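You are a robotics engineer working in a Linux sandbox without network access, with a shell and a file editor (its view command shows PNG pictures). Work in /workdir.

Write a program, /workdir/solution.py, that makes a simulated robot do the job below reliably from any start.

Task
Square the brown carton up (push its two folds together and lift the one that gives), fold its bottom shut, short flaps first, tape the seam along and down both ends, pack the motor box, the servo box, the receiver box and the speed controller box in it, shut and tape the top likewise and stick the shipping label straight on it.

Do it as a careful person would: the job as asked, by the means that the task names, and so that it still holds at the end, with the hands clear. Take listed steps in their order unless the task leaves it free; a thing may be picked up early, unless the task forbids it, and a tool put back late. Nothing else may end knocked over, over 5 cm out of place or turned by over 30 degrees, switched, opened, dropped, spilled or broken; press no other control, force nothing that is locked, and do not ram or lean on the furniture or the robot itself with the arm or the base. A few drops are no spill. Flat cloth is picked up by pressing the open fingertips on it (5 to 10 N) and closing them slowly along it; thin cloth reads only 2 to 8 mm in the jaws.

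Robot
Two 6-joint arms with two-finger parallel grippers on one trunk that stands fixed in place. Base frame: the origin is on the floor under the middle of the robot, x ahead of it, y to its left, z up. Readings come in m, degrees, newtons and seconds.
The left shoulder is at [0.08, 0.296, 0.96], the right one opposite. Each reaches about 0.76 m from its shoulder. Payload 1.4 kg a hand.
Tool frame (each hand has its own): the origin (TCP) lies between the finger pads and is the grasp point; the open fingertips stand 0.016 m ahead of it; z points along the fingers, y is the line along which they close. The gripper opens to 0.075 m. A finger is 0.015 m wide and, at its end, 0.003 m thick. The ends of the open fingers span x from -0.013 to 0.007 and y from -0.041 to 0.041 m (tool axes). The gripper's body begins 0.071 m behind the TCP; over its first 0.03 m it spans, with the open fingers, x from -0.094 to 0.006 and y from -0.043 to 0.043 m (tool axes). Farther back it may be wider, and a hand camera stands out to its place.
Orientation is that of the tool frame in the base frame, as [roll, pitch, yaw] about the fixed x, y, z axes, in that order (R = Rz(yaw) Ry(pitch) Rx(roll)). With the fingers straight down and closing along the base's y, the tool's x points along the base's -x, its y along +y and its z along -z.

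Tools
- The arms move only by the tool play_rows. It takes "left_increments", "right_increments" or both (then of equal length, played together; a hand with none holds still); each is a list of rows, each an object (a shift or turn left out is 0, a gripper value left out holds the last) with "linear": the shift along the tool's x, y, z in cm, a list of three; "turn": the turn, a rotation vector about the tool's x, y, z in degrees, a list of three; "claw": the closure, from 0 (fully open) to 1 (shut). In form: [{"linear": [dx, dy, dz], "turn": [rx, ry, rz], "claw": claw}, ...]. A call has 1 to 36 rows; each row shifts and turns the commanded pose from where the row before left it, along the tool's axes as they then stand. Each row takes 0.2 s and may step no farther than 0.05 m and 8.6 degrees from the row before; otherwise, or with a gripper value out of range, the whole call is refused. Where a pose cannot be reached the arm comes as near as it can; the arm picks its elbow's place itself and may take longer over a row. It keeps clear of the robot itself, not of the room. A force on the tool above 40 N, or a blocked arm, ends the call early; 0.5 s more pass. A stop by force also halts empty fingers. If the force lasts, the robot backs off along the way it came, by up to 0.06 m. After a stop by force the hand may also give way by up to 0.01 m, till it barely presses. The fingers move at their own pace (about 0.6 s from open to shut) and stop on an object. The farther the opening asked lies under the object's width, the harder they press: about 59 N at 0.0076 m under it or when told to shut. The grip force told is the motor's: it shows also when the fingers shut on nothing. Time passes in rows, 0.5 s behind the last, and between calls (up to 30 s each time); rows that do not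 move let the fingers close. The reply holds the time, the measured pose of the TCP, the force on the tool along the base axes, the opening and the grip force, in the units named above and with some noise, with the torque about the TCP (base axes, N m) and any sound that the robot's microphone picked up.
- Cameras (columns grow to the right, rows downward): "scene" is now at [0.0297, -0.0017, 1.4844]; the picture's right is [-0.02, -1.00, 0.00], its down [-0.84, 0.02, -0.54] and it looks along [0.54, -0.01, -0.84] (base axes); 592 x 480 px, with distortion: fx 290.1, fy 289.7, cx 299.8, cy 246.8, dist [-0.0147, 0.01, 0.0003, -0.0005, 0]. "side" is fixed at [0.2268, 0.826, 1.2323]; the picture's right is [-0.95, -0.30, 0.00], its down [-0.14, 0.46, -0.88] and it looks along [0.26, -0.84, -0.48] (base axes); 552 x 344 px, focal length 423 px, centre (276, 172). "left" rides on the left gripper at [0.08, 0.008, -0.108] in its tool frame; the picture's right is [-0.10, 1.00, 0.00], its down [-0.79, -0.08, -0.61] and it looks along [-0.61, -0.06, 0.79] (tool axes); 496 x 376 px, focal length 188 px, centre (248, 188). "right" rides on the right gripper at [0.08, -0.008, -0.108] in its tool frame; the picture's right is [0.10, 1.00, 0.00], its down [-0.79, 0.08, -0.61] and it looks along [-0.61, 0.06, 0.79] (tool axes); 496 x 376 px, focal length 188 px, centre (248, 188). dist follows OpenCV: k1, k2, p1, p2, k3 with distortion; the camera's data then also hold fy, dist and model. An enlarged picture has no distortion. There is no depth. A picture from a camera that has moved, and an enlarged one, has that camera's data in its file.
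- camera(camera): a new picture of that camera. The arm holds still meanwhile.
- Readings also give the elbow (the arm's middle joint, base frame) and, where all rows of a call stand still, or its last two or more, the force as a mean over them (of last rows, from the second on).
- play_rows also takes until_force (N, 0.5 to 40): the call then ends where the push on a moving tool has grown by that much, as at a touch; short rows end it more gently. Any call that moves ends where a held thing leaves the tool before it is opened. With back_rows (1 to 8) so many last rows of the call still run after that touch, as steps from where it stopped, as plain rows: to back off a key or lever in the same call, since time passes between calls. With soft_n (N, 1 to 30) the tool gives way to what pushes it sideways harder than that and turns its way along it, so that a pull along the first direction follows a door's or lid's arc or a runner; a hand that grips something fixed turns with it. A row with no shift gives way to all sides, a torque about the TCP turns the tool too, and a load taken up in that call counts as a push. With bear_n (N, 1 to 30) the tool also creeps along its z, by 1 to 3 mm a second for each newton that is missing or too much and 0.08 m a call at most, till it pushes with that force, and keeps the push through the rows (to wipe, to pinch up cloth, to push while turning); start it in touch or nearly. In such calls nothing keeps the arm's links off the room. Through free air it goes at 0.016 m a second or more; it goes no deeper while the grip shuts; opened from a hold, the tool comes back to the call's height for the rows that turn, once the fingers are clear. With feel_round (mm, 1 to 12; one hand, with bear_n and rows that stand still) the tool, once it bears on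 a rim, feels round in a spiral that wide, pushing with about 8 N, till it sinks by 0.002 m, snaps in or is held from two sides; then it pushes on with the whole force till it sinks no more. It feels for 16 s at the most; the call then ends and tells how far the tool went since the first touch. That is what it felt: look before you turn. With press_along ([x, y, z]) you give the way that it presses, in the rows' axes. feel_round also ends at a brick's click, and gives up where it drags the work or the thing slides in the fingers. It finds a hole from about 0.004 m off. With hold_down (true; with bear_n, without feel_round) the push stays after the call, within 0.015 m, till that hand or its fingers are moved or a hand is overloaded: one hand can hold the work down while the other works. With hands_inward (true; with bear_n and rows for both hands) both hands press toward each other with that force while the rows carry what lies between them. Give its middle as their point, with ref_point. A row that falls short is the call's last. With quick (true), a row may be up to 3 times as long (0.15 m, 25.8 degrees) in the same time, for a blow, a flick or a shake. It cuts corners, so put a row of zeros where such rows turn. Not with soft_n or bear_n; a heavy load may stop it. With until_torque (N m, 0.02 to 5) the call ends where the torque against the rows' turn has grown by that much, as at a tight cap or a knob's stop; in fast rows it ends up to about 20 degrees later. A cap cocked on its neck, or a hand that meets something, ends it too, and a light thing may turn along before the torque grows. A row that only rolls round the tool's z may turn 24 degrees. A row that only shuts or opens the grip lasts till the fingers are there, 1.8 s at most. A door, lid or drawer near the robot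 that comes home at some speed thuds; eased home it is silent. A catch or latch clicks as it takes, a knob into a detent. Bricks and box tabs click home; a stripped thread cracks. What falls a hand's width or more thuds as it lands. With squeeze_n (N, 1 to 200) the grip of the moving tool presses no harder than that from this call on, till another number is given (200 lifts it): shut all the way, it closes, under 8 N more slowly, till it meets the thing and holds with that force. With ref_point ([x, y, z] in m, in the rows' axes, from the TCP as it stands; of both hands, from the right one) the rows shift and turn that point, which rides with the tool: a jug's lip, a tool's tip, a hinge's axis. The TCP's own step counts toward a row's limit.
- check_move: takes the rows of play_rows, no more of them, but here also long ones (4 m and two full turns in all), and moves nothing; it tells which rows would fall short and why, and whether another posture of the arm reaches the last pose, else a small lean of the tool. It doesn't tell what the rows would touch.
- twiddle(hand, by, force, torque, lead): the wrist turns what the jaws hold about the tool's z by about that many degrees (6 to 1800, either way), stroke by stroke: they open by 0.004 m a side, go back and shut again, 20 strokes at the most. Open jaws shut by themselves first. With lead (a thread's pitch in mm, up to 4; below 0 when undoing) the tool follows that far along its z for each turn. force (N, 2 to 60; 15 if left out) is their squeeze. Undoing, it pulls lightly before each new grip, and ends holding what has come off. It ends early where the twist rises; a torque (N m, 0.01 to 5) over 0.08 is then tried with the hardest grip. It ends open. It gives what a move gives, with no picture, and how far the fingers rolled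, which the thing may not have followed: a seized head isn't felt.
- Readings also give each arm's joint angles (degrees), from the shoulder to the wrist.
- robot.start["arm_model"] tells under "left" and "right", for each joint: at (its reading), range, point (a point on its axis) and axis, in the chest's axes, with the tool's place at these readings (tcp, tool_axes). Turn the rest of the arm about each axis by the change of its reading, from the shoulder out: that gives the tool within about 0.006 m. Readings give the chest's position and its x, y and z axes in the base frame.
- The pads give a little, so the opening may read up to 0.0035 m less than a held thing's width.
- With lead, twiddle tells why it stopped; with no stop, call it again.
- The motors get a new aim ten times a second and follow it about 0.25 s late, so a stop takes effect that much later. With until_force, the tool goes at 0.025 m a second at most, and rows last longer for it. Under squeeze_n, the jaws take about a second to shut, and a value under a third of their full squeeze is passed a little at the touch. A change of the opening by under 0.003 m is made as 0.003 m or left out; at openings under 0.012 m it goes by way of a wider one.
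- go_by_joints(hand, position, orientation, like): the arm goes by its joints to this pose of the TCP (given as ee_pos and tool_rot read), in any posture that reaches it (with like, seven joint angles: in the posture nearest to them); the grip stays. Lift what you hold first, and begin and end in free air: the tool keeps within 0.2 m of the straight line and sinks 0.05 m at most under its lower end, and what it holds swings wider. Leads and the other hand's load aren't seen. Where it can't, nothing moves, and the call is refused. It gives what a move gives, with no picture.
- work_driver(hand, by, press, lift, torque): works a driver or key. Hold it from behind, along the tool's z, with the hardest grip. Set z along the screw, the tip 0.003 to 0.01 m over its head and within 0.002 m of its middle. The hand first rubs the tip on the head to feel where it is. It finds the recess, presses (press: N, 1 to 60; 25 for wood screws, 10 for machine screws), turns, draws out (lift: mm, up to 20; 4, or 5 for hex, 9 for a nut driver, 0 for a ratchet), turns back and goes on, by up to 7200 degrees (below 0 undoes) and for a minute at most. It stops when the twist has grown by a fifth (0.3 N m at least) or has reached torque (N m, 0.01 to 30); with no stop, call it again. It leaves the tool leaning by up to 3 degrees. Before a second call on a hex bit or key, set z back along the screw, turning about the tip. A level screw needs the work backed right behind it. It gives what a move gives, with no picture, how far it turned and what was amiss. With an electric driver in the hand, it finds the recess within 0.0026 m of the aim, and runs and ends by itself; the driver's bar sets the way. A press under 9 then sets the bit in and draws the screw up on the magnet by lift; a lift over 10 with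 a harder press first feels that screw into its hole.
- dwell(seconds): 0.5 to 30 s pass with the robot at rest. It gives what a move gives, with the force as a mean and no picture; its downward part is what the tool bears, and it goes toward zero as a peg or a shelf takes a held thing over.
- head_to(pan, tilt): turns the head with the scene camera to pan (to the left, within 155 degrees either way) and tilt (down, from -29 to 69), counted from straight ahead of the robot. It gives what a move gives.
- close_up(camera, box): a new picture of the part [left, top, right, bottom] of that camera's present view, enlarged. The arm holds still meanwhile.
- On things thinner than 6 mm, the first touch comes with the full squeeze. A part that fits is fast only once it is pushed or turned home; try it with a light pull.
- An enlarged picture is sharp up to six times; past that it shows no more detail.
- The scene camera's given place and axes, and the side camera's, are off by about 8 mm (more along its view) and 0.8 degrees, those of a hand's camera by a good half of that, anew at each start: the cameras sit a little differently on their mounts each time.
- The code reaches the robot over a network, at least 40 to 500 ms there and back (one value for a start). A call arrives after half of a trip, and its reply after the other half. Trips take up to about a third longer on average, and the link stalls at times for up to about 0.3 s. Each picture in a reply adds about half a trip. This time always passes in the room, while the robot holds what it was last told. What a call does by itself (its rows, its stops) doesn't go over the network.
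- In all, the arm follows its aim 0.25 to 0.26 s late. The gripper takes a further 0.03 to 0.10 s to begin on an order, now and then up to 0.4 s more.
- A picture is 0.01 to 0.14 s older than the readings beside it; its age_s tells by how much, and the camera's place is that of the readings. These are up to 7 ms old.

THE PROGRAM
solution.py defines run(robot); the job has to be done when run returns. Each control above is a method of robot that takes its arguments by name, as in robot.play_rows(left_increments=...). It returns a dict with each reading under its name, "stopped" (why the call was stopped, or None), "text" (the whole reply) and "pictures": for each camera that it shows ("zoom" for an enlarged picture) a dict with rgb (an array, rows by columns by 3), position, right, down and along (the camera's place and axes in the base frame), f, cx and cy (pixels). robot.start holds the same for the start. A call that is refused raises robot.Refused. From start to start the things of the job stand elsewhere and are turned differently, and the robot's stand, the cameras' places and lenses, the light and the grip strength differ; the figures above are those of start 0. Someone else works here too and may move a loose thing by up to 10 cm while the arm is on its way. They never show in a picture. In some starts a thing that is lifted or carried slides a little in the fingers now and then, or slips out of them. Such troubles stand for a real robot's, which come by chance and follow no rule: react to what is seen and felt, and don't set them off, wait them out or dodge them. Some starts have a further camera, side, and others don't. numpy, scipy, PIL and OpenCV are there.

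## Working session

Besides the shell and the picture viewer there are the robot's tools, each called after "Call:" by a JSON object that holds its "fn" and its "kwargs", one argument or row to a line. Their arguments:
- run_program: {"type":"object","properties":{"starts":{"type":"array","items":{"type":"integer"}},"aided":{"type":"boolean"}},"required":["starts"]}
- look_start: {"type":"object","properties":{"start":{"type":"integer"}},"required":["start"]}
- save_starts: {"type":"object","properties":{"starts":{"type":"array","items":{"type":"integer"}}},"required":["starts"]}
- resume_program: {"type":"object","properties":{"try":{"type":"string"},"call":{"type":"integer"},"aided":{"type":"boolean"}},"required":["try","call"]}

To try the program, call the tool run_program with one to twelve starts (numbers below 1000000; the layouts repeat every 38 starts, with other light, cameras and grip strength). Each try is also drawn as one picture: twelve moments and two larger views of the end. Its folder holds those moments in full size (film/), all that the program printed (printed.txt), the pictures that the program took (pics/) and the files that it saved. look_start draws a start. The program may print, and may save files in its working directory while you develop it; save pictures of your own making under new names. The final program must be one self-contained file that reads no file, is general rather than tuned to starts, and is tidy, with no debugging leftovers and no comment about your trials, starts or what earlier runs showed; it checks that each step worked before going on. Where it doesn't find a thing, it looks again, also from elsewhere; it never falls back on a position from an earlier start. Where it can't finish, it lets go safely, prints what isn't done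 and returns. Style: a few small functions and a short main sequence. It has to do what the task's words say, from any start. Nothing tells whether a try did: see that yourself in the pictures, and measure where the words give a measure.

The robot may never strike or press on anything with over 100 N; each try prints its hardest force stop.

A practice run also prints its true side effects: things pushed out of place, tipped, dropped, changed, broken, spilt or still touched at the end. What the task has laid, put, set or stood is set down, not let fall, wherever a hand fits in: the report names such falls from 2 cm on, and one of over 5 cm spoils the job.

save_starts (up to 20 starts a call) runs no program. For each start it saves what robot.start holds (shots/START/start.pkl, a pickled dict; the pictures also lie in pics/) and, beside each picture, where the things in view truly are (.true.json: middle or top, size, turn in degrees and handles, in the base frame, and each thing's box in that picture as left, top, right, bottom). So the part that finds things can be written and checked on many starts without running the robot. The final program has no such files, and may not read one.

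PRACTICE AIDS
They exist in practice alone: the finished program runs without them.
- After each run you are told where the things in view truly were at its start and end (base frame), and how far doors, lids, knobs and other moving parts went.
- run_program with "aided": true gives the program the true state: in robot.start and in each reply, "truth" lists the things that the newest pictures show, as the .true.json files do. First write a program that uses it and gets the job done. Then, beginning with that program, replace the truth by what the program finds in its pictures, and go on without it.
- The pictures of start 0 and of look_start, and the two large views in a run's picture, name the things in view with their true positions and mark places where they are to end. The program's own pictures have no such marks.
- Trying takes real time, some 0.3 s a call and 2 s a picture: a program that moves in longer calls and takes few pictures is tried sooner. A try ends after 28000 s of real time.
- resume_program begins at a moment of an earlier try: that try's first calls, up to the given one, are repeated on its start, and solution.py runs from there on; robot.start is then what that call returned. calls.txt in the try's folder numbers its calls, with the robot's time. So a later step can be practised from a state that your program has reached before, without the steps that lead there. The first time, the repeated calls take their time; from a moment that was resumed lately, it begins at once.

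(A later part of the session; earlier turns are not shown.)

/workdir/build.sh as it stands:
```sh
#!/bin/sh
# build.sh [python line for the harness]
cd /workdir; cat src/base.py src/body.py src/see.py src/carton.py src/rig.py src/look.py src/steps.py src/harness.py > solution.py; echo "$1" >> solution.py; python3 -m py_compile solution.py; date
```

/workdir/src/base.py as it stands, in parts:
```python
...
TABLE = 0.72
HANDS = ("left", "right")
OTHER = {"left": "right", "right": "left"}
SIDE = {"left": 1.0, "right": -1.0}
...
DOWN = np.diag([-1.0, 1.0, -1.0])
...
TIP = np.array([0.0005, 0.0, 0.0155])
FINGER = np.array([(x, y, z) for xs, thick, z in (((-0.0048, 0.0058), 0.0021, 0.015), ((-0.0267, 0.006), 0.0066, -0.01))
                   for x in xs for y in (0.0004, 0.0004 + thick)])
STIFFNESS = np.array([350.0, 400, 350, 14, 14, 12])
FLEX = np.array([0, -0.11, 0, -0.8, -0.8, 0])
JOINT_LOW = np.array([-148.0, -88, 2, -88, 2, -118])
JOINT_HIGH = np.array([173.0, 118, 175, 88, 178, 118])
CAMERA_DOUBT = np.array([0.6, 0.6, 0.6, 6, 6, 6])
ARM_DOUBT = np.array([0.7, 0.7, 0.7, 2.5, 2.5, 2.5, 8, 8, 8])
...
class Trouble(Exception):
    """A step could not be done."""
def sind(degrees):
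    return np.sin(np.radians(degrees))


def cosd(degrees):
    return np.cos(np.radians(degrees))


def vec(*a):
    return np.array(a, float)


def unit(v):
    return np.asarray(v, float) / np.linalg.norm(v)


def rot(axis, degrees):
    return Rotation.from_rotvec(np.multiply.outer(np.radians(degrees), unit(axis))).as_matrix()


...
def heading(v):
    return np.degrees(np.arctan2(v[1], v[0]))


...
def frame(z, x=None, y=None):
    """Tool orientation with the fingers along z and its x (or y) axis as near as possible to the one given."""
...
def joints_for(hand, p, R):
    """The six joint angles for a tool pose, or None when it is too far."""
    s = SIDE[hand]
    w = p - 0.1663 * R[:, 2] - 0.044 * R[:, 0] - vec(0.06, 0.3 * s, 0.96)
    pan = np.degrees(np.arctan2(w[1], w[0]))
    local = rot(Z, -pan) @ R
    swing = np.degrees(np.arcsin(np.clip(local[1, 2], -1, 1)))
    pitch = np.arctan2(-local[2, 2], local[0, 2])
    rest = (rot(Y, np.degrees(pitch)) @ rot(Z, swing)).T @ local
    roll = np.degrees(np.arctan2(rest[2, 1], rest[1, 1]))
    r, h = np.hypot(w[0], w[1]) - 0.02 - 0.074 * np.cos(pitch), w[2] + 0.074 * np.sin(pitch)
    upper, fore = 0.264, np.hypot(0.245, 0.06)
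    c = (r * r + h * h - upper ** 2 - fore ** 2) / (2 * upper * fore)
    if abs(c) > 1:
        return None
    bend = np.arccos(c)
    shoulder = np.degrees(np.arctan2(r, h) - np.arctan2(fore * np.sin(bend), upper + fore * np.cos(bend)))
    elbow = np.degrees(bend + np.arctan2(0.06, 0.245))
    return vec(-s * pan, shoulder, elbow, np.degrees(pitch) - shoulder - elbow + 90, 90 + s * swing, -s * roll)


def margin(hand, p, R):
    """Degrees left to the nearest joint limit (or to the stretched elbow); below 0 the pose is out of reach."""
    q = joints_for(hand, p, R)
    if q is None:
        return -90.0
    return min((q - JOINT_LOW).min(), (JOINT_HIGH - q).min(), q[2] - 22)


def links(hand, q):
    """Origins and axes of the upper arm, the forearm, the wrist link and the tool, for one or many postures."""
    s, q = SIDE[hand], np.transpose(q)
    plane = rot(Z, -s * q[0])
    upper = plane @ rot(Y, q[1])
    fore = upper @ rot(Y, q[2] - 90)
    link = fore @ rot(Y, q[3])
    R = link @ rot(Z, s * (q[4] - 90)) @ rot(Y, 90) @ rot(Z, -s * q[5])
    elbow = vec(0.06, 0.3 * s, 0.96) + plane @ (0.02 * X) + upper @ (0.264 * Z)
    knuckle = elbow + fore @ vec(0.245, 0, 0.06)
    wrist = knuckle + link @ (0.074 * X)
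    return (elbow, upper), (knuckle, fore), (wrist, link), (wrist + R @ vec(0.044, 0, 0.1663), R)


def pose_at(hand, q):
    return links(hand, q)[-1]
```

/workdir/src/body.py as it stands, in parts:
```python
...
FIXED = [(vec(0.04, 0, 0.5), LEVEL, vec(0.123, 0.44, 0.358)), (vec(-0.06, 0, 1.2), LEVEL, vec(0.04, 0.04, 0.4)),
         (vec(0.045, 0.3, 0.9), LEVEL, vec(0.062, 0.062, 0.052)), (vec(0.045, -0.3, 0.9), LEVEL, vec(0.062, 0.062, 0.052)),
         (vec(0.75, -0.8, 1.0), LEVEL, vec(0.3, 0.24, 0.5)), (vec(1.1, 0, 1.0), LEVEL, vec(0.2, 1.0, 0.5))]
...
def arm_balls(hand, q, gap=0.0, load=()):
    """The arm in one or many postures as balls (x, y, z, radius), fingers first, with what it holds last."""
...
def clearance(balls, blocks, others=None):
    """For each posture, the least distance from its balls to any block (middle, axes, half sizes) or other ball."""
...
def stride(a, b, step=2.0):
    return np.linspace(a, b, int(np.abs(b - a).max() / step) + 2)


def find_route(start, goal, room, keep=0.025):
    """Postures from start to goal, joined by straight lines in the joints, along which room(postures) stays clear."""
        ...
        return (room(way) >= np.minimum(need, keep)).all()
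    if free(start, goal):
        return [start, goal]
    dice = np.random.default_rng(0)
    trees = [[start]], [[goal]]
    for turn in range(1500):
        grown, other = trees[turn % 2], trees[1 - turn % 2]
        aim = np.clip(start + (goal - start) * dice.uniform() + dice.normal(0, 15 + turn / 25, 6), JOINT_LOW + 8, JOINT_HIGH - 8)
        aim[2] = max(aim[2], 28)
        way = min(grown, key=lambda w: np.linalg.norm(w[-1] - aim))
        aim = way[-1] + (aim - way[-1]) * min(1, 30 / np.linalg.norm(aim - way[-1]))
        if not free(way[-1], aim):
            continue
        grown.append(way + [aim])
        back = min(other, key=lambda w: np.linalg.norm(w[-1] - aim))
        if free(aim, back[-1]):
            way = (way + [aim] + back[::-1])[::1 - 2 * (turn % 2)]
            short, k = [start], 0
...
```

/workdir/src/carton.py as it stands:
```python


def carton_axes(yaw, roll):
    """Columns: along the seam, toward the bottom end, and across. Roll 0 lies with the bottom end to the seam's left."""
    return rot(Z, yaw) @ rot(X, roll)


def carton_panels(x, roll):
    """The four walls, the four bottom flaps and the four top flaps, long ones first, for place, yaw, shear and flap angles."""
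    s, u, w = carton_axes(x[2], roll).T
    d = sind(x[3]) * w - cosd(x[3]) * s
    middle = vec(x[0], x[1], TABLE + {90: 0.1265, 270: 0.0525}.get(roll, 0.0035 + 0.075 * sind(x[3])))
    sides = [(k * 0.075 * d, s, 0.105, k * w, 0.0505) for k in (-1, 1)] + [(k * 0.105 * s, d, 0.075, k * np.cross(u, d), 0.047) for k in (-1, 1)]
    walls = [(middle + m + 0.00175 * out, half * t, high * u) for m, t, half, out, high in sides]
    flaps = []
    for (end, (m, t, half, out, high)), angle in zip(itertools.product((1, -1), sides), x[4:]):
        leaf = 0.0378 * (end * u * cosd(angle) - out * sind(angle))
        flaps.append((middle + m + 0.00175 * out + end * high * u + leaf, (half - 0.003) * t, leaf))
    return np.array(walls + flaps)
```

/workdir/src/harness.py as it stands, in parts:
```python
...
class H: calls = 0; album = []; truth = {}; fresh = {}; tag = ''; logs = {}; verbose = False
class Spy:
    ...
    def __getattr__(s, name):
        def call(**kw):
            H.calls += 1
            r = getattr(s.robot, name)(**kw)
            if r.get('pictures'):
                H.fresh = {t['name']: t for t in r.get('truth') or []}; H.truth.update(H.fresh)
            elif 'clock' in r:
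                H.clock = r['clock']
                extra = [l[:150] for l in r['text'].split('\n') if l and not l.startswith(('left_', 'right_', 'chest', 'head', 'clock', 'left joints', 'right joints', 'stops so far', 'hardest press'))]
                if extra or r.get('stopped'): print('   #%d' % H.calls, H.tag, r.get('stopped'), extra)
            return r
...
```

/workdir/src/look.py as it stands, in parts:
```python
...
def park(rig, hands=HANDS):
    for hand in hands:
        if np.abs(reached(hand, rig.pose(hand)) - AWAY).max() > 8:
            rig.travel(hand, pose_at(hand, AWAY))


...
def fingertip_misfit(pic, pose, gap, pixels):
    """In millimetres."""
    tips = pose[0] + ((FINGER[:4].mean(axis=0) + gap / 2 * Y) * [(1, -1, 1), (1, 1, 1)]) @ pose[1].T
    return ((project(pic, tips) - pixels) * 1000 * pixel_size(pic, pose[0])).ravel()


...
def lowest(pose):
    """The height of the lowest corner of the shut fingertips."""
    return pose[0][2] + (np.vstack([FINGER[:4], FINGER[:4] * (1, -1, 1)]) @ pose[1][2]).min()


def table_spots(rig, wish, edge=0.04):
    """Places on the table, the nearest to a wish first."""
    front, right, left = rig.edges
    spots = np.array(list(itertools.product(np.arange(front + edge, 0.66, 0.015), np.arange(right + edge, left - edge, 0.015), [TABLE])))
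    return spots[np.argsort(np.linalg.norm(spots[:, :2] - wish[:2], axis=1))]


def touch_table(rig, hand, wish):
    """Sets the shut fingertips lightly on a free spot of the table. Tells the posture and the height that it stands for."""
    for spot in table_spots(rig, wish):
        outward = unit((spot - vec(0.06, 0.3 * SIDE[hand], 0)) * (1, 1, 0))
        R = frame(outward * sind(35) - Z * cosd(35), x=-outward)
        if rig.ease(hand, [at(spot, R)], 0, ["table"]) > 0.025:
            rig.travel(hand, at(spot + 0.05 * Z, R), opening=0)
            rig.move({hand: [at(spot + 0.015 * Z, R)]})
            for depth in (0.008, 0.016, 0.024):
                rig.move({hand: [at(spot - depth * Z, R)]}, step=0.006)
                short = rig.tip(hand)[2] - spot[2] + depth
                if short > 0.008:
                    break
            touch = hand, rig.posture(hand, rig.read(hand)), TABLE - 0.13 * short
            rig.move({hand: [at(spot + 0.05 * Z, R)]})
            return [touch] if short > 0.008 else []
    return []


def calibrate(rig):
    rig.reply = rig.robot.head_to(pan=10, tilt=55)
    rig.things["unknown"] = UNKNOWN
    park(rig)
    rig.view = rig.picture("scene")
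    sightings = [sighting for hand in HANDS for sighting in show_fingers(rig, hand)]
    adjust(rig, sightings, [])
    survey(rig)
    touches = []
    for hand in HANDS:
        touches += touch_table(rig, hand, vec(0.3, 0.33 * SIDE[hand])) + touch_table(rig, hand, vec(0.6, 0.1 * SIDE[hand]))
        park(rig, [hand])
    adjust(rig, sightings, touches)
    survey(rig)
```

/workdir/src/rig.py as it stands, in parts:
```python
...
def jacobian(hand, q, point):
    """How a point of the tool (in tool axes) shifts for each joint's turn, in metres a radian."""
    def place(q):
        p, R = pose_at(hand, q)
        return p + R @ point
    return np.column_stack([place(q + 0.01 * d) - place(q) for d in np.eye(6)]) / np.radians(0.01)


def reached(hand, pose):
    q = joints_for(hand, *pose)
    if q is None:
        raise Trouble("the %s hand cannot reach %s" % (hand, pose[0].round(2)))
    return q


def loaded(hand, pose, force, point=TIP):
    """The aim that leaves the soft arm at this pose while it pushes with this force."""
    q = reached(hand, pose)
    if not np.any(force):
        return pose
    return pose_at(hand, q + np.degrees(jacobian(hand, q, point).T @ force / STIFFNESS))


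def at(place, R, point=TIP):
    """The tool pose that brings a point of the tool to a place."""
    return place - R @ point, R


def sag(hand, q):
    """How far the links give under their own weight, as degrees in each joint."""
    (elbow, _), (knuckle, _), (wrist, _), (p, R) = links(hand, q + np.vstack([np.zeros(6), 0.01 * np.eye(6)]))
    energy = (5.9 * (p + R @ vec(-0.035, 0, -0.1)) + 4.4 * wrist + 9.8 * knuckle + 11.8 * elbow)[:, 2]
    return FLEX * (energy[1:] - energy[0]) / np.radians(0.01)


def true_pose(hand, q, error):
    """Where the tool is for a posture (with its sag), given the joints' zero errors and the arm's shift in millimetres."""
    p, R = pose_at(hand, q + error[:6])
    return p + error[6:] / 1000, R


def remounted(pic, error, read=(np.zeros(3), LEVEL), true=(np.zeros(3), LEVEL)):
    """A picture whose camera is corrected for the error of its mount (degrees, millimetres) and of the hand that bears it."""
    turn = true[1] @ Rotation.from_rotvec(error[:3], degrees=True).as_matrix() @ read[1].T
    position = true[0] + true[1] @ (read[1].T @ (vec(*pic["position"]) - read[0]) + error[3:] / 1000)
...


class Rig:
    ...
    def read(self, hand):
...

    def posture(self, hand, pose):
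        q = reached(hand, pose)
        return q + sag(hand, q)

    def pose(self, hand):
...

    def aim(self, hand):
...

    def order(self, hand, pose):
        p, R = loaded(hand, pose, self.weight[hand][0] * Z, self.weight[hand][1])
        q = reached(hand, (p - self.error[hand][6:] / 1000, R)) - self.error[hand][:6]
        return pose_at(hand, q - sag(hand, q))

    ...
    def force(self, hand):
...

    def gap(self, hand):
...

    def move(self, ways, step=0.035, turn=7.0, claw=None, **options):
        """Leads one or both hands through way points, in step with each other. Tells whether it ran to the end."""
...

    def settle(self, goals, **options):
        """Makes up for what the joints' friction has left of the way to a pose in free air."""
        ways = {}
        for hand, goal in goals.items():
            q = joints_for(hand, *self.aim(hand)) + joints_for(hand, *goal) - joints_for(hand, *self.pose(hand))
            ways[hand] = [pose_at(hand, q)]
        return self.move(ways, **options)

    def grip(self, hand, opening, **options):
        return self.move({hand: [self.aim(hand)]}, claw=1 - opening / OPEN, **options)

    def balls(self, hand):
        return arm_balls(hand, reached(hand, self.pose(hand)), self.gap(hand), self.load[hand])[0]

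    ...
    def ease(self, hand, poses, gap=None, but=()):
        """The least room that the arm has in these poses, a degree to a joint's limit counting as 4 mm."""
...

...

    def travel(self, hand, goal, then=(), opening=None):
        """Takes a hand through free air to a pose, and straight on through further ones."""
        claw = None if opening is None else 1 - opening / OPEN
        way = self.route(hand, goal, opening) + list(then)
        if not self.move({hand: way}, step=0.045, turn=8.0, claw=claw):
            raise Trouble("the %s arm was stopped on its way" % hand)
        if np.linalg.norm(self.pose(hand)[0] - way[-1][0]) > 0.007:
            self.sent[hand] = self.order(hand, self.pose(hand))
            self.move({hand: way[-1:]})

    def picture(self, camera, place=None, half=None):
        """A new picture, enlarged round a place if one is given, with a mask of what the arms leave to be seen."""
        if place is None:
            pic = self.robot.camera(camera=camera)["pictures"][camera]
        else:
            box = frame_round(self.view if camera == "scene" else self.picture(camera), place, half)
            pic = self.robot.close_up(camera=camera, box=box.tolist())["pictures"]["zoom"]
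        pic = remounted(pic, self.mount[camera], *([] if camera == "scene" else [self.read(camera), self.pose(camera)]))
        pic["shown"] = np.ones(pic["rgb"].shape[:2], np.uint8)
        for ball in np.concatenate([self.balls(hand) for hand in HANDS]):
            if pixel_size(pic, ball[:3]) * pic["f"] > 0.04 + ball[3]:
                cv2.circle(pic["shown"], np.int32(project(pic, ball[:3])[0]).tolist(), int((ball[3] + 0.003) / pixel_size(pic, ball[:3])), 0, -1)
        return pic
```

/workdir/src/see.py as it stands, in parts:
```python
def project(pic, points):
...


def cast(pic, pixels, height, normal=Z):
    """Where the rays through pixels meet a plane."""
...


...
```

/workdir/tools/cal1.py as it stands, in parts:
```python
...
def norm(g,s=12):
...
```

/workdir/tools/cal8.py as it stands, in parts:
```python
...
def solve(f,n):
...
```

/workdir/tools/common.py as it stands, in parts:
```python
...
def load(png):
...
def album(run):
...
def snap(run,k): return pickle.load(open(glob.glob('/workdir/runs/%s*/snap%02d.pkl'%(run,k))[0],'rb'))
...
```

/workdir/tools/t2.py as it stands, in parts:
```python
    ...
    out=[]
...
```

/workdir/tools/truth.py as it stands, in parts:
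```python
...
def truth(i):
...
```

```bash
cd /workdir; python3 tools/t2.py 075 | sed 's/array//g'
```

```text
075_start0 23 4 edges [ 0.24  -0.436  0.776] scene [ -0.2   0.5  -0.2   6.7   2.9 -15.4] [([-0. , -0. , -0. , -2.9,  0.6,  2.9]), ([-0. ,  0.1, -0. ,  4.5,  0.8, -2.4])] [([ 0.2, -1.6,  0.4,  1.9, -0.2,  1. , -3.5, -2.5, -2.8]), ([ 0.8, -1.2,  0. ,  2.1,  3.4,  2.4, -7.7, -2.6, -1.2])]
    [('label', [-16, -10, 0], 0), ('motor', [-17, -6, 0], 1), ('servo', [-19, -5, 0], 0), ('recei', [-18, -8, 0], -1), ('speed', [-19, -5, 0], 0)] [-15.  -8.] -1
075_start15 24 4 edges [ 0.252 -0.48   0.735] scene [-0.4  0.4  0.6  7.6  2.4 -1.2] [([ 0.2,  0. , -0.2, -1.1, -0.7,  4.8]), ([ 0. ,  0. , -0.1,  5. ,  1.1, -4.8])] [([ 0.5, -1.2, -0. , -1.5,  2. , -1.1, -6.3, -3.8, -1.1]), ([-0.2, -1.5,  0.1, -1.2,  0.4,  1.3, -5.9, -0.5, -0.4])]
    [('label', [-3, -3, 0], -1), ('motor', [-4, 1, 0], -2), ('servo', [-3, 2, 0], 1), ('recei', [-2, 1, 0], 1), ('speed', [-4, -1, 0], -1)] [-1. -1.] 0
075_start22 24 3 edges [ 0.284 -0.528  0.66 ] scene [ 0.6  1.8 -0.1  4.3  2.3 10.6] [([-0.3, -0. ,  0.4, -5.8,  0.5,  7. ]), ([ 0.1, -0. , -0.2, -3.7,  1.1,  5. ])] [([ 0. , -0.7,  0.9,  0.1,  1.1,  0.3, -8.4, -5.8,  2.3]), ([-0.2, -1. ,  1. ,  2. ,  0.8,  0.1,  0.2,  1.4,  1. ])]
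    [('tape ', [-27, -10, 0], -3), ('label', [-24, -5, 0], 0), ('motor', [-17, 1, 0], 0), ('servo', [-25, 6, 7], 1), ('recei', [-18, 0, 0], 1), ('speed', [-17, -1, 0], 1)] [-17.  -2.] 0
075_start29 24 2 edges [ 0.288 -0.424  0.792] scene [-0.2  1.9  0.1  3.5 -1.6 21.4] [([ 0.1,  0.1, -0.3, -2.7,  3. ,  8.5]), ([-0.1, -0.1, -0. , -2.2,  2.4, -0.4])] [([-0. , -0.8,  0.5,  3.7, -0.3,  2.1,  6.3,  3.2, -3.7]), ([  0.5,  -0.6,   0. ,  -2. ,   0.9,   1.6, -17.4,  -0.3,   0.6])]
    [('label', [-24, -5, 0], 0), ('motor', [-16, 7, 0], -90), ('servo', [-16, 1, 0], 0), ('recei', [-22, 3, 0], 1), ('speed', [-24, 1, 0], 0)] [-16.   1.] 0
075_start35 24 4 edges [ 0.3  -0.42  0.8 ] scene [ 0.7  1.1 -0.2  3.6 -2.3  4.6] [([-0. , -0. , -0.1,  0.6,  3.2, -1.1]), ([-0. ,  0.1, -0.2,  1.9,  5.6,  2.9])] [([-0.1, -1. , -0. , -0.7,  1. , -3. , -4.5,  1. ,  1.8]), ([ 0.1, -1.1,  0.3, -1.1, -0.7,  0.5, -1.8,  3.2,  0.9])]
    [('label', [108, -279, 0], -88), ('motor', [0, 8, 0], 0), ('servo', [-8, 10, 0], 0), ('recei', [-9, 9, 0], 0), ('speed', [-3, 8, 0], 0)] [-2.  7.] 0
075_start9 24 3 edges [ 0.248 -0.484  0.708] scene [ 0.4  1.1 -0.4  5.2  0.1 15.4] [([-0. , -0. , -0.1, -2.9,  3.6,  3.2]), ([ 0. ,  0. , -0.3, -3. ,  5.4,  5.1])] [([-0.3, -1.2,  0.8, -0.8, -0.7,  2. , -5.7, -0.9,  1.5]), ([ 0.3, -0.7,  0.4, -0.1,  1.1, -2.5, -3.2,  0.7,  0.4])]
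    [('label', [-13, -8, 0], 0), ('motor', [-9, -3, 0], 1), ('servo', [-8, -3, 0], 0), ('recei', [-11, -3, 0], -1), ('speed', [-10, -5, 0], 0)] [-8. -4.] 0
```

```bash
cd /workdir; cat > tools/cal10.py <<'E'
exec(open('/workdir/tools/common.py').read())
F0=FLEX.copy(); DATA=[]
def grav(h,q):
    global FLEX
    FLEX=np.ones(6); g=sag(h,q); FLEX=F0; return g
def unsag(h,q):
    r=q.copy()
    for _ in range(3): r=q-sag(h,r)
    return r,grav(h,r)
for run in sorted(glob.glob('runs/075_*')):
    run=run[5:]; A,L=album(run); S=snap(run,1); r=S['rig']; T=S['truth']; T.update(truth(int(run.split('start')[1])))
    pic=A[-2]['pic']; raw=dict(pic,**{k:S['view'][k] for k in ('position',)}); m=r['mount']['scene']; Rm=Rotation.from_rotvec(m[:3],degrees=True).as_matrix()
    raw.update({k:Rm.T@pic[k] for k in ('right','down','along')})
    an=[]
    for n,f in r['seen'].items():
        t=T.get({'label':'shipping label'}.get(n,n))
        if t and np.linalg.norm(f[0]-t['centre'])<0.04 and abs(f[0][2]-t['centre'][2])<0.002: an.append((project(pic,f[0])[0],vec(*t['centre'])))
    c=T.get('brown carton')
    if c:
        for d in (-0.15,0.15): an.append((project(pic,vec(*r['carton'][:2],0.728)+d*rot(Z,r['carton'][2])@X)[0],vec(*c['centre'][:2],0.728)+(0.075-d)*rot(Z,c['yaw'])@X))
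    DATA.append(dict(run=run,raw=raw,an=an,S=[(h,*unsag(h,q),p,g,u) for h,q,p,g,u in L['sightings']],T=[(h,*unsag(h,q),z) for h,q,z in L['touches']]))
def res(D,v,x,parts=False):
    global FINGER
    FF=FINGER; FINGER=FF+v[6:9]/1000
    e=dict(zip(HANDS,x[6:24].reshape(2,9)))
    seen=np.ravel([fingertip_misfit(remounted(p,x[:6]),true_pose(h,q+v[:6]*g,e[h]),gap,u) for h,q,g,p,gap,u in D['S']])
    felt=np.array([1000*(lowest(true_pose(h,q+v[:6]*g,e[h]))-TABLE) for h,q,g,z in D['T']]); FINGER=FF
    cam=remounted(D['raw'],x[:6]); an=np.ravel([(cast(cam,u,P[2])[0]-P)[:2]*1000 for u,P in D['an']])
    if parts: return seen,felt,an
    return np.r_[seen/0.5,felt/4,an/1.0,x/np.r_[CAMERA_DOUBT,ARM_DOUBT*1.3,ARM_DOUBT*1.3]]
N=len(DATA); v=np.r_[F0,0,0,0]; Xs=[np.zeros(24) for _ in DATA]; sig=np.r_[0.01,1,1,3,3,0.01,3,1,3]
for it in range(4):
    J=[];r=[]
    for i,D in enumerate(DATA):
        r0=res(D,v,Xs[i]); Jv=np.column_stack([(res(D,v+0.01*d,Xs[i])-r0)/0.01 for d in np.eye(9)]); Jx=np.column_stack([(res(D,v,Xs[i]+0.01*d)-r0)/0.01 for d in np.eye(24)])
        J.append(np.hstack([Jv]+[Jx*(k==i) for k in range(N)])); r.append(r0)
    J.append(np.eye(9,9+24*N)/sig[:,None]); r.append(v/sig); J=np.vstack(J); r=np.concatenate(r); dx=np.zeros(J.shape[1])
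    for k in range(10):
        w=1/np.sqrt(1+((r+J@dx)/2)**2*(k>0)); dx=-np.linalg.solve(J.T@(J*w[:,None]),J.T@(w*r))
    v=v+dx[:9]; Xs=[x+dx[9+24*i:][:24] for i,x in enumerate(Xs)]
print(v.round(3),np.sqrt(np.diag(np.linalg.inv(J.T@J)))[:9].round(3))
for D,x in zip(DATA,Xs):
    s,f,a=res(D,v,x,True); E=[]
    for i,h in enumerate(HANDS):
        q=joints_for(h,vec(0.42,0.2*SIDE[h],0.78),DOWN); E.append((1000*(true_pose(h,q+v[:6]*grav(h,q),x[6+9*i:15+9*i])[0]-pose_at(h,q)[0])).round())
    print(D['run'],x[:6].round(1),x[6:15].round(1),x[15:].round(1),'\n     ',s.std().round(2),f.round(1),a.std().round(1),*E)
E
python3 tools/cal10.py
```

```text
[ 0.    -0.091 -0.011 -0.685  0.049  0.     0.088 -0.132 -0.537] [0.01  0.01  0.015 0.087 0.237 0.01  0.086 0.046 0.182]
075_start0 [ -0.1   0.7   0.3  24.5   6.  -10.7] [-0.3 -0.9  0.3  1.9 -0.1  0.9  9.3  0.2  4.4] [ 1.2 -0.6 -0.   2.2  3.6  2.3 10.1  2.1  6. ] 
      0.82 [ 6.1 -0.5  8.3 -0.3] 0.7 [-0.  4.  5.] [ 1. -2.  5.]
075_start15 [-0.5  0.6  0.6  9.6  3.5  4.4] [ 0.4 -0.6 -0.1 -1.5  2.  -1.1 -6.4 -4.   6.2] [-0.2 -0.9  0.  -1.1  0.5  1.2 -5.8  1.3  7.7] 
      0.75 [ 6.  -1.1  8.6  1.6] 0.7 [ 0. -2.  3.] [-1.  1.  6.]
075_start22 [ 0.6  1.8 -0.2 20.   5.2 16.7] [ 0.1 -0.4  0.7  0.3  1.4  0.3  7.  -3.6  9. ] [-0.3 -0.5  0.9  2.   1.  -0.  14.6  5.   8.4] 
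      0.49 [ 5.1  6.1 -3.7] 1.3 [0. 1. 3.] [ 1. -4.  5.]
075_start29 [-0.2  1.7 -0.1 13.1 -1.2 29.3] [ 0.2 -0.7  0.3  3.9 -0.   2.1 19.5  3.3  3.2] [ 0.3 -0.5 -0.2 -1.9  1.1  1.6 -7.3  0.7  8.5] 
      0.94 [5.7 7.5] 2.0 [1. 5. 4.] [0. 2. 5.]
075_start35 [ 0.6  1.2 -0.3  6.4 -8.9  8.7] [-0.1 -0.4 -0.1 -0.8  1.1 -3.1 -3.1 -7.1  8. ] [ 0.  -0.5  0.1 -1.1 -0.5  0.4 -0.9 -3.1  7.2] 
      0.67 [ 6.3 -3.8  5.2 -0.2] 2.4 [-0. -1.  4.] [ 1. -1.  3.]
075_start9 [ 0.5  1.2 -0.3 12.2  2.7 20.3] [-0.4 -0.7  0.6 -0.8 -0.6  1.9  0.3  2.   7.8] [ 0.3 -0.4  0.3  0.   1.3 -2.5  3.5  5.   6.1] 
      0.7 [ 4.8 -1.8  4.5] 1.2 [-1.  2.  4.] [0. 1. 2.]
```

```bash
cd /workdir; cat > exp/f1.py <<'E'
def probe(rig):
    out=[]
    for hand in HANDS:
      for wish,lean in ((vec(0.33,0.33*SIDE[hand]),0),(vec(0.48,0.3*SIDE[hand]),0),(vec(0.6,0.1*SIDE[hand]),25)):
        for spot in table_spots(rig, wish):
            outward = unit((spot - vec(0.06, 0.3 * SIDE[hand], 0)) * (1, 1, 0)); R = frame(outward * sind(lean) - Z * cosd(lean), x=-outward)
            if rig.ease(hand, [at(spot, R)], 0, ["table"]) > 0.025: break
        rig.travel(hand, at(spot + 0.05 * Z, R), opening=0); rig.move({hand: [at(spot + 0.016 * Z, R)]}); L=[]; f0=rig.force(hand)[2]
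        for z in np.arange(0.014,-0.02,-0.002):
            rig.move({hand: [at(spot + z * Z, R)]}); L.append((round(1000*(lowest(rig.aim(hand))-TABLE),1),round(1000*(lowest(rig.pose(hand))-TABLE),1),rig.force(hand)[2]))
            out.append((hand,spot,reached(hand,rig.read(hand)),rig.force(hand),L[-1]))
            if L[-1][2]-f0>20: break
        print(hand,spot.round(2),L[-9:]); rig.move({hand: [at(spot + 0.05 * Z, R)]})
      park(rig,[hand])
    H.logs['probe']=out
STEPS=[calibrate,probe]
E
./build.sh "$(cat exp/f1.py)
RESUME=(75,29,1)"
```

```text
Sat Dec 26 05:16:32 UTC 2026
```

Call:
{"fn": "resume_program", "kwargs": {
  "try": "runs/075_start29",
  "call": 94
}}

```text
start 29: the program ran to its end; ended at 294 s after 95 calls; force stops 3, the hardest at 60 N; side effects: none; picture: runs/076_start29/film.png
truly, at the start (base frame, m): brown carton middle [0.475, 0.235, 0.722], turned -90.0 degrees; motor box middle [0.482, -0.206, 0.739], turned -13.0 degrees; brown carton inside top [0.43, 0.235, 0.798], turned -90.0 degrees; servo box middle [0.423, -0.097, 0.735], turned -47.0 degrees; receiver box middle [0.584, -0.14, 0.732], turned -150.0 degrees; speed controller box middle [0.658, 0.162, 0.734], turned -105.0 degrees; shipping label middle [0.61, 0.43, 0.795], turned -90.0 degrees; brown carton left bottom flap middle [0.39, 0.265, 0.728], turned to 0.0 degrees (shut 90.0, open 0.0); brown carton front bottom flap middle [0.386, 0.235, 0.722], turned to 0.0 degrees (shut 90.0, open 0.0); brown carton left wall middle [0.475, 0.265, 0.728], turned to 2.0 degrees (shut 90.0, open 0.0); brown carton back bottom flap middle [0.386, 0.085, 0.731], turned to 0.0 degrees (shut 90.0, open 0.0); brown carton right bottom flap middle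 [0.39, 0.055, 0.724], turned to -0.0 degrees (shut 90.0, open 0.0); brown carton left top flap middle [0.56, 0.265, 0.728], turned to 0.0 degrees (shut 90.0, open 0.0); brown carton back wall middle [0.475, 0.085, 0.731], turned to 178.0 degrees (shut 90.0, open 0.0); brown carton front top flap middle [0.564, 0.235, 0.722], turned to 0.0 degrees (shut 90.0, open 0.0); brown carton right wall middle [0.475, 0.055, 0.724], turned to 2.0 degrees (shut 90.0, open 0.0)
truly, at the end (base frame, m): brown carton middle [0.475, 0.235, 0.722], turned -90.0 degrees; motor box middle [0.482, -0.206, 0.739], turned -13.0 degrees; brown carton inside top [0.43, 0.235, 0.798], turned -90.0 degrees; servo box middle [0.423, -0.097, 0.735], turned -47.0 degrees; receiver box middle [0.584, -0.14, 0.732], turned -150.0 degrees; speed controller box middle [0.658, 0.162, 0.734], turned -105.0 degrees; shipping label middle [0.61, 0.43, 0.795], turned -90.0 degrees; brown carton right wall middle [0.475, 0.055, 0.724], turned to 2.0 degrees (shut 90.0, open 0.0); brown carton right top flap middle [0.56, 0.055, 0.724], turned to -0.0 degrees (shut 90.0, open 0.0); brown carton back wall middle [0.475, 0.085, 0.731], turned to 178.0 degrees (shut 90.0, open 0.0); brown carton back top flap middle [0.564, 0.085, 0.731], turned to 0.0 degrees (shut 90.0, open 0.0); brown carton back bottom flap middle [0.386, 0.085, 0.731], turned to 0.0 degrees (shut 90.0, open 0.0); hexacopter second motor middle [0.787, -0.493, 1.045], turned to 0.0 degrees (shut 0.0, open 360.0)
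truly, parts that move: brown carton left bottom flap turns from 90 (shut) to 0 (open) degrees: 0 at the start, 0 to 0 on the way, 0 at the end; brown carton front bottom flap turns from 90 (shut) to 0 (open) degrees: 0 at the start, 0 to 0 on the way, 0 at the end; brown carton left wall turns from 90 (shut) to 0 (open) degrees: 2 at the start, 2 to 2 on the way, 2 at the end; brown carton back bottom flap turns from 90 (shut) to 0 (open) degrees: 0 at the start, 0 to 0 on the way, 0 at the end; brown carton right bottom flap turns from 90 (shut) to 0 (open) degrees: -0 at the start, -0 to -0 on the way, -0 at the end; brown carton left top flap turns from 90 (shut) to 0 (open) degrees: 0 at the start, 0 to 0 on the way, 0 at the end; brown carton back wall turns from 90 (shut) to 0 (open) degrees: 178 at the start, 178 to 178 on the way, 178 at the end; brown carton front top flap turns from 90 (shut) to 0 (open) degrees: 0 at the start, 0 to 0 on the way, 0 at the end
left [0.33 0.38 0.72] [(4.5, 5.8, 2.4), (2.5, 3.5, 2.3), (0.5, 0.9, 1.6), (-1.5, -0.6, 1.0), (-3.5, -2.3, 4.3), (-5.5, -2.9, 11.6), (-7.5, -3.2, 13.8), (-9.5, -3.7, 19.6), (-11.5, -4.2, 24.4)]
left [0.4  0.38 0.72] [(-1.5, -0.4, 2.4), (-3.5, -2.8, 2.7), (-5.5, -3.7, 4.7), (-7.5, -4.5, 8.1), (-9.5, -4.9, 10.8), (-11.5, -5.3, 12.8), (-13.5, -6.0, 18.1), (-15.5, -6.2, 21.7), (-17.5, -6.9, 26.1)]
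left [0.63 0.26 0.72] [(-3.8, -2.6, 0.8), (-5.8, -4.8, 0.3), (-7.8, -7.0, 1.4), (-9.8, -8.2, 2.4), (-11.8, -9.1, 3.0), (-13.8, -9.9, 5.0), (-15.8, -10.6, 7.7), (-17.8, -11.1, 8.5), (-19.8, -11.8, 12.8)]
right [ 0.33 -0.32  0.72] [(4.5, 5.9, 1.3), (2.5, 3.7, 2.5), (0.5, 0.9, 1.2), (-1.5, -1.3, 5.4), (-3.5, -1.6, 8.0), (-5.5, -2.0, 13.2), (-7.5, -2.2, 16.4), (-9.5, -2.5, 19.6), (-11.5, -3.1, 25.6)]
right [ 0.48 -0.29  0.72] [(-1.5, -1.1, 1.8), (-3.5, -2.9, 1.7), (-5.5, -4.3, 1.4), (-7.5, -5.4, 4.2), (-9.5, -5.7, 6.0), (-11.5, -5.7, 6.9), (-13.5, -6.0, 9.9), (-15.5, -6.6, 14.1), (-17.5, -6.9, 16.8)]
FAILED in probe call 189 File "solution.py", line 555, in move | File "solution.py", line 539, in order | File "solution.py", line 474, in reached | raise Trouble("the %s hand cannot reach %s" % (hand, pose[0].round(2))) | <run_path>.Trouble: the right hand cannot reach [ 0.63 -0.13  0.92]
```

```bash
cd /workdir; python3 - <<'E'
s=open('src/base.py').read()
s=s.replace('''"""The six joint angles for a tool pose, or None when it is too far."""''','''"""The six joint angles for a tool pose; the arm is stretched out when it is too far."""''')
s=s.replace('''    c = (r * r + h * h - upper ** 2 - fore ** 2) / (2 * upper * fore)
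    if abs(c) > 1:
        return None
    bend = np.arccos(c)
''','''    bend = np.arccos(np.clip((r * r + h * h - upper ** 2 - fore ** 2) / (2 * upper * fore), -1, 1))
''')
a=s.index('def margin('); b=s.index('def links(')
s=s[:a]+'''def margin(q):
    """Degrees left to the nearest limit of a joint."""
    return min((q - JOINT_LOW).min(), (JOINT_HIGH - q).min())


'''+s[b:]
s=s.replace("JOINT_LOW = np.array([-148.0, -88, 2, -88, 2, -118])","JOINT_LOW = np.array([-148.0, -88, 22, -88, 2, -118])")
s=s.replace("FLEX = np.array([0, -0.11, 0, -0.8, -0.8, 0])","FLEX = np.array([0, -0.08, -0.01, -0.7, -0.3, 0])")
open('src/base.py','w').write(s)
s=open('src/body.py').read()
s=s.replace("        aim[2] = max(aim[2], 28)\n","")
open('src/body.py','w').write(s)
s=open('src/rig.py').read()
a=s.index('def reached('); b=s.index('def at(')
s=s[:a]+'''def nudged(hand, pose, by):
    """A pose after the joints have turned by so many degrees."""
    q = joints_for(hand, *pose)
    p, R = pose_at(hand, q + by)
    return pose[0] + p - pose_at(hand, q)[0], R


def loaded(hand, pose, force, point=TIP):
    """The aim that leaves the soft arm at this pose while it pushes with this force."""
    if not np.any(force):
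        return pose
    return nudged(hand, pose, np.degrees(jacobian(hand, joints_for(hand, *pose), point).T @ force / STIFFNESS))


'''+s[b:]
s=s.replace("        q = reached(hand, pose)\n        return q + sag(hand, q)\n","""        q = joints_for(hand, *pose)
        return q + sag(hand, q)

    def joints(self, hand, pose):
        \"\"\"The joint readings (and the sag) that go with a true pose.\"\"\"
        return joints_for(hand, pose[0] - self.error[hand][6:] / 1000, pose[1]) - self.error[hand][:6]
""")
s=s.replace('''        p, R = loaded(hand, pose, self.weight[hand][0] * Z, self.weight[hand][1])
        q = reached(hand, (p - self.error[hand][6:] / 1000, R)) - self.error[hand][:6]
''','''        q = self.joints(hand, loaded(hand, pose, self.weight[hand][0] * Z, self.weight[hand][1]))
        if margin(q) < -5:
            raise Trouble("the %s hand cannot reach %s" % (hand, pose[0].round(2)))
''')
a=s.index('    def settle('); b=s.index('    def grip(')
s=s[:a]+'''    def settle(self, goals):
        """Makes up for what the joints' friction has left of the way to a pose in free air."""
        return self.move({hand: [nudged(hand, self.aim(hand), self.joints(hand, goal) - self.joints(hand, self.pose(hand)))] for hand, goal in goals.items()})

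'''+s[b:]
a=s.index('    def balls('); b=s.index('    def travel(')
s=s[:a]+'''    def balls(self, hand, q=None, gap=None):
        q = self.joints(hand, self.pose(hand)) if q is None else q
        balls = arm_balls(hand, q + self.error[hand][:6], self.gap(hand) if gap is None else gap, self.load[hand])
        return balls + np.r_[self.error[hand][6:] / 1000, 0]

    def room(self, hand, gap=None, but=()):
        """A function that tells how much room the arm has in given postures, with all else as it stands now."""
        other = self.balls(OTHER[hand])[0] + (0, 0, 0, 0.012)
        blocks = FIXED + [block for name, parts in self.things.items() if name not in but for block in parts]
        return lambda q: clearance(self.balls(hand, q, gap), blocks, None if OTHER[hand] in but else other)

    def ease(self, hand, poses, gap=None, but=()):
        """The least room that the arm has in these poses, a degree to a joint's limit counting as 4 mm."""
        postures = np.array([self.joints(hand, pose) for pose in poses])
        spare = 0.004 * margin(postures)
        return spare if spare < 0 else min(spare, self.room(hand, gap, but)(postures).min())

    def route(self, hand, goal, gap=None):
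        self.order(hand, goal)
        way = find_route(self.joints(hand, self.aim(hand)), self.joints(hand, goal), self.room(hand, max(self.gap(hand), gap or 0)))
        return [true_pose(hand, q, self.error[hand]) for a, b in zip(way, way[1:]) for q in stride(a, b, 6.0)[1:]]

'''+s[b:]
s=s.replace("np.concatenate([self.balls(hand) for hand in HANDS])","np.concatenate([self.balls(hand)[0] for hand in HANDS])")
open('src/rig.py','w').write(s)
s=open('src/look.py').read()
s=s.replace("reached(hand, rig.pose(hand))","joints_for(hand, *rig.pose(hand))")
a=s.index('def touch_table('); b=s.index('def calibrate(')
s=s[:a]+'''def feel_down(rig, hand, pose, first):
    """Lowers the hand in small steps from so far over a pose till it bears on something. Tells how far the arm has given."""
    rig.move({hand: [up(pose, first)]})
    idle = rig.force(hand)[2]
    for height in np.arange(first - 0.0025, -0.026, -0.0025):
        rig.move({hand: [up(pose, height)]})
        if rig.force(hand)[2] > idle + 8:
            return 0.0012 * (rig.force(hand)[2] - idle) * np.sum((pose[0][:2] - (0.06, 0.3 * SIDE[hand])) ** 2)
    raise Trouble("the table is not to be felt")


def touch_table(rig, hand, wish):
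    """Sets the shut fingertips lightly on a free spot of the table. Tells the posture and the height that it stands for."""
    for spot in table_spots(rig, wish):
        pose = at(spot, rot(Z, heading(spot - vec(0.06, 0.3 * SIDE[hand], 0))) @ rot(Y, -120 * max(wish[0] - 0.4, 0)) @ DOWN)
        if rig.ease(hand, [pose, up(pose, 0.05)], 0, ["table"]) > 0.03:
            rig.travel(hand, up(pose, 0.05), opening=0)
            give = feel_down(rig, hand, pose, 0.018)
            touch = hand, rig.posture(hand, rig.read(hand)), TABLE - give
            rig.move({hand: [up(pose, 0.05)]})
            return [touch]
    return []


'''+s[b:]
s=s.replace("vec(0.6, 0.1 * SIDE[hand]))","vec(0.58, 0.15 * SIDE[hand]))")
open('src/look.py','w').write(s)
s=open('src/rig.py').read()
s=s.replace('''def sag(''','''def up(pose, by):
    return pose[0] + by * Z, pose[1]


def sag(''')
open('src/rig.py','w').write(s)
s=open('src/harness.py').read()
s=s.replace("if extra or r.get('stopped'): print('   #%d' % H.calls, H.tag, r.get('stopped'), extra)","if extra: print('   #%d' % H.calls, H.tag, *extra)").replace("l[:150]","l[:130]")
open('src/harness.py','w').write(s)
E
grep -n "reached\|margin(" src/{base,body,see,rig,look}.py; ./build.sh ""
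```

```text
src/base.py:107:def margin(q):
src/rig.py:90:        if margin(q) < -5:
src/rig.py:151:        spare = 0.004 * margin(postures)
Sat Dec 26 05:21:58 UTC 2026
```

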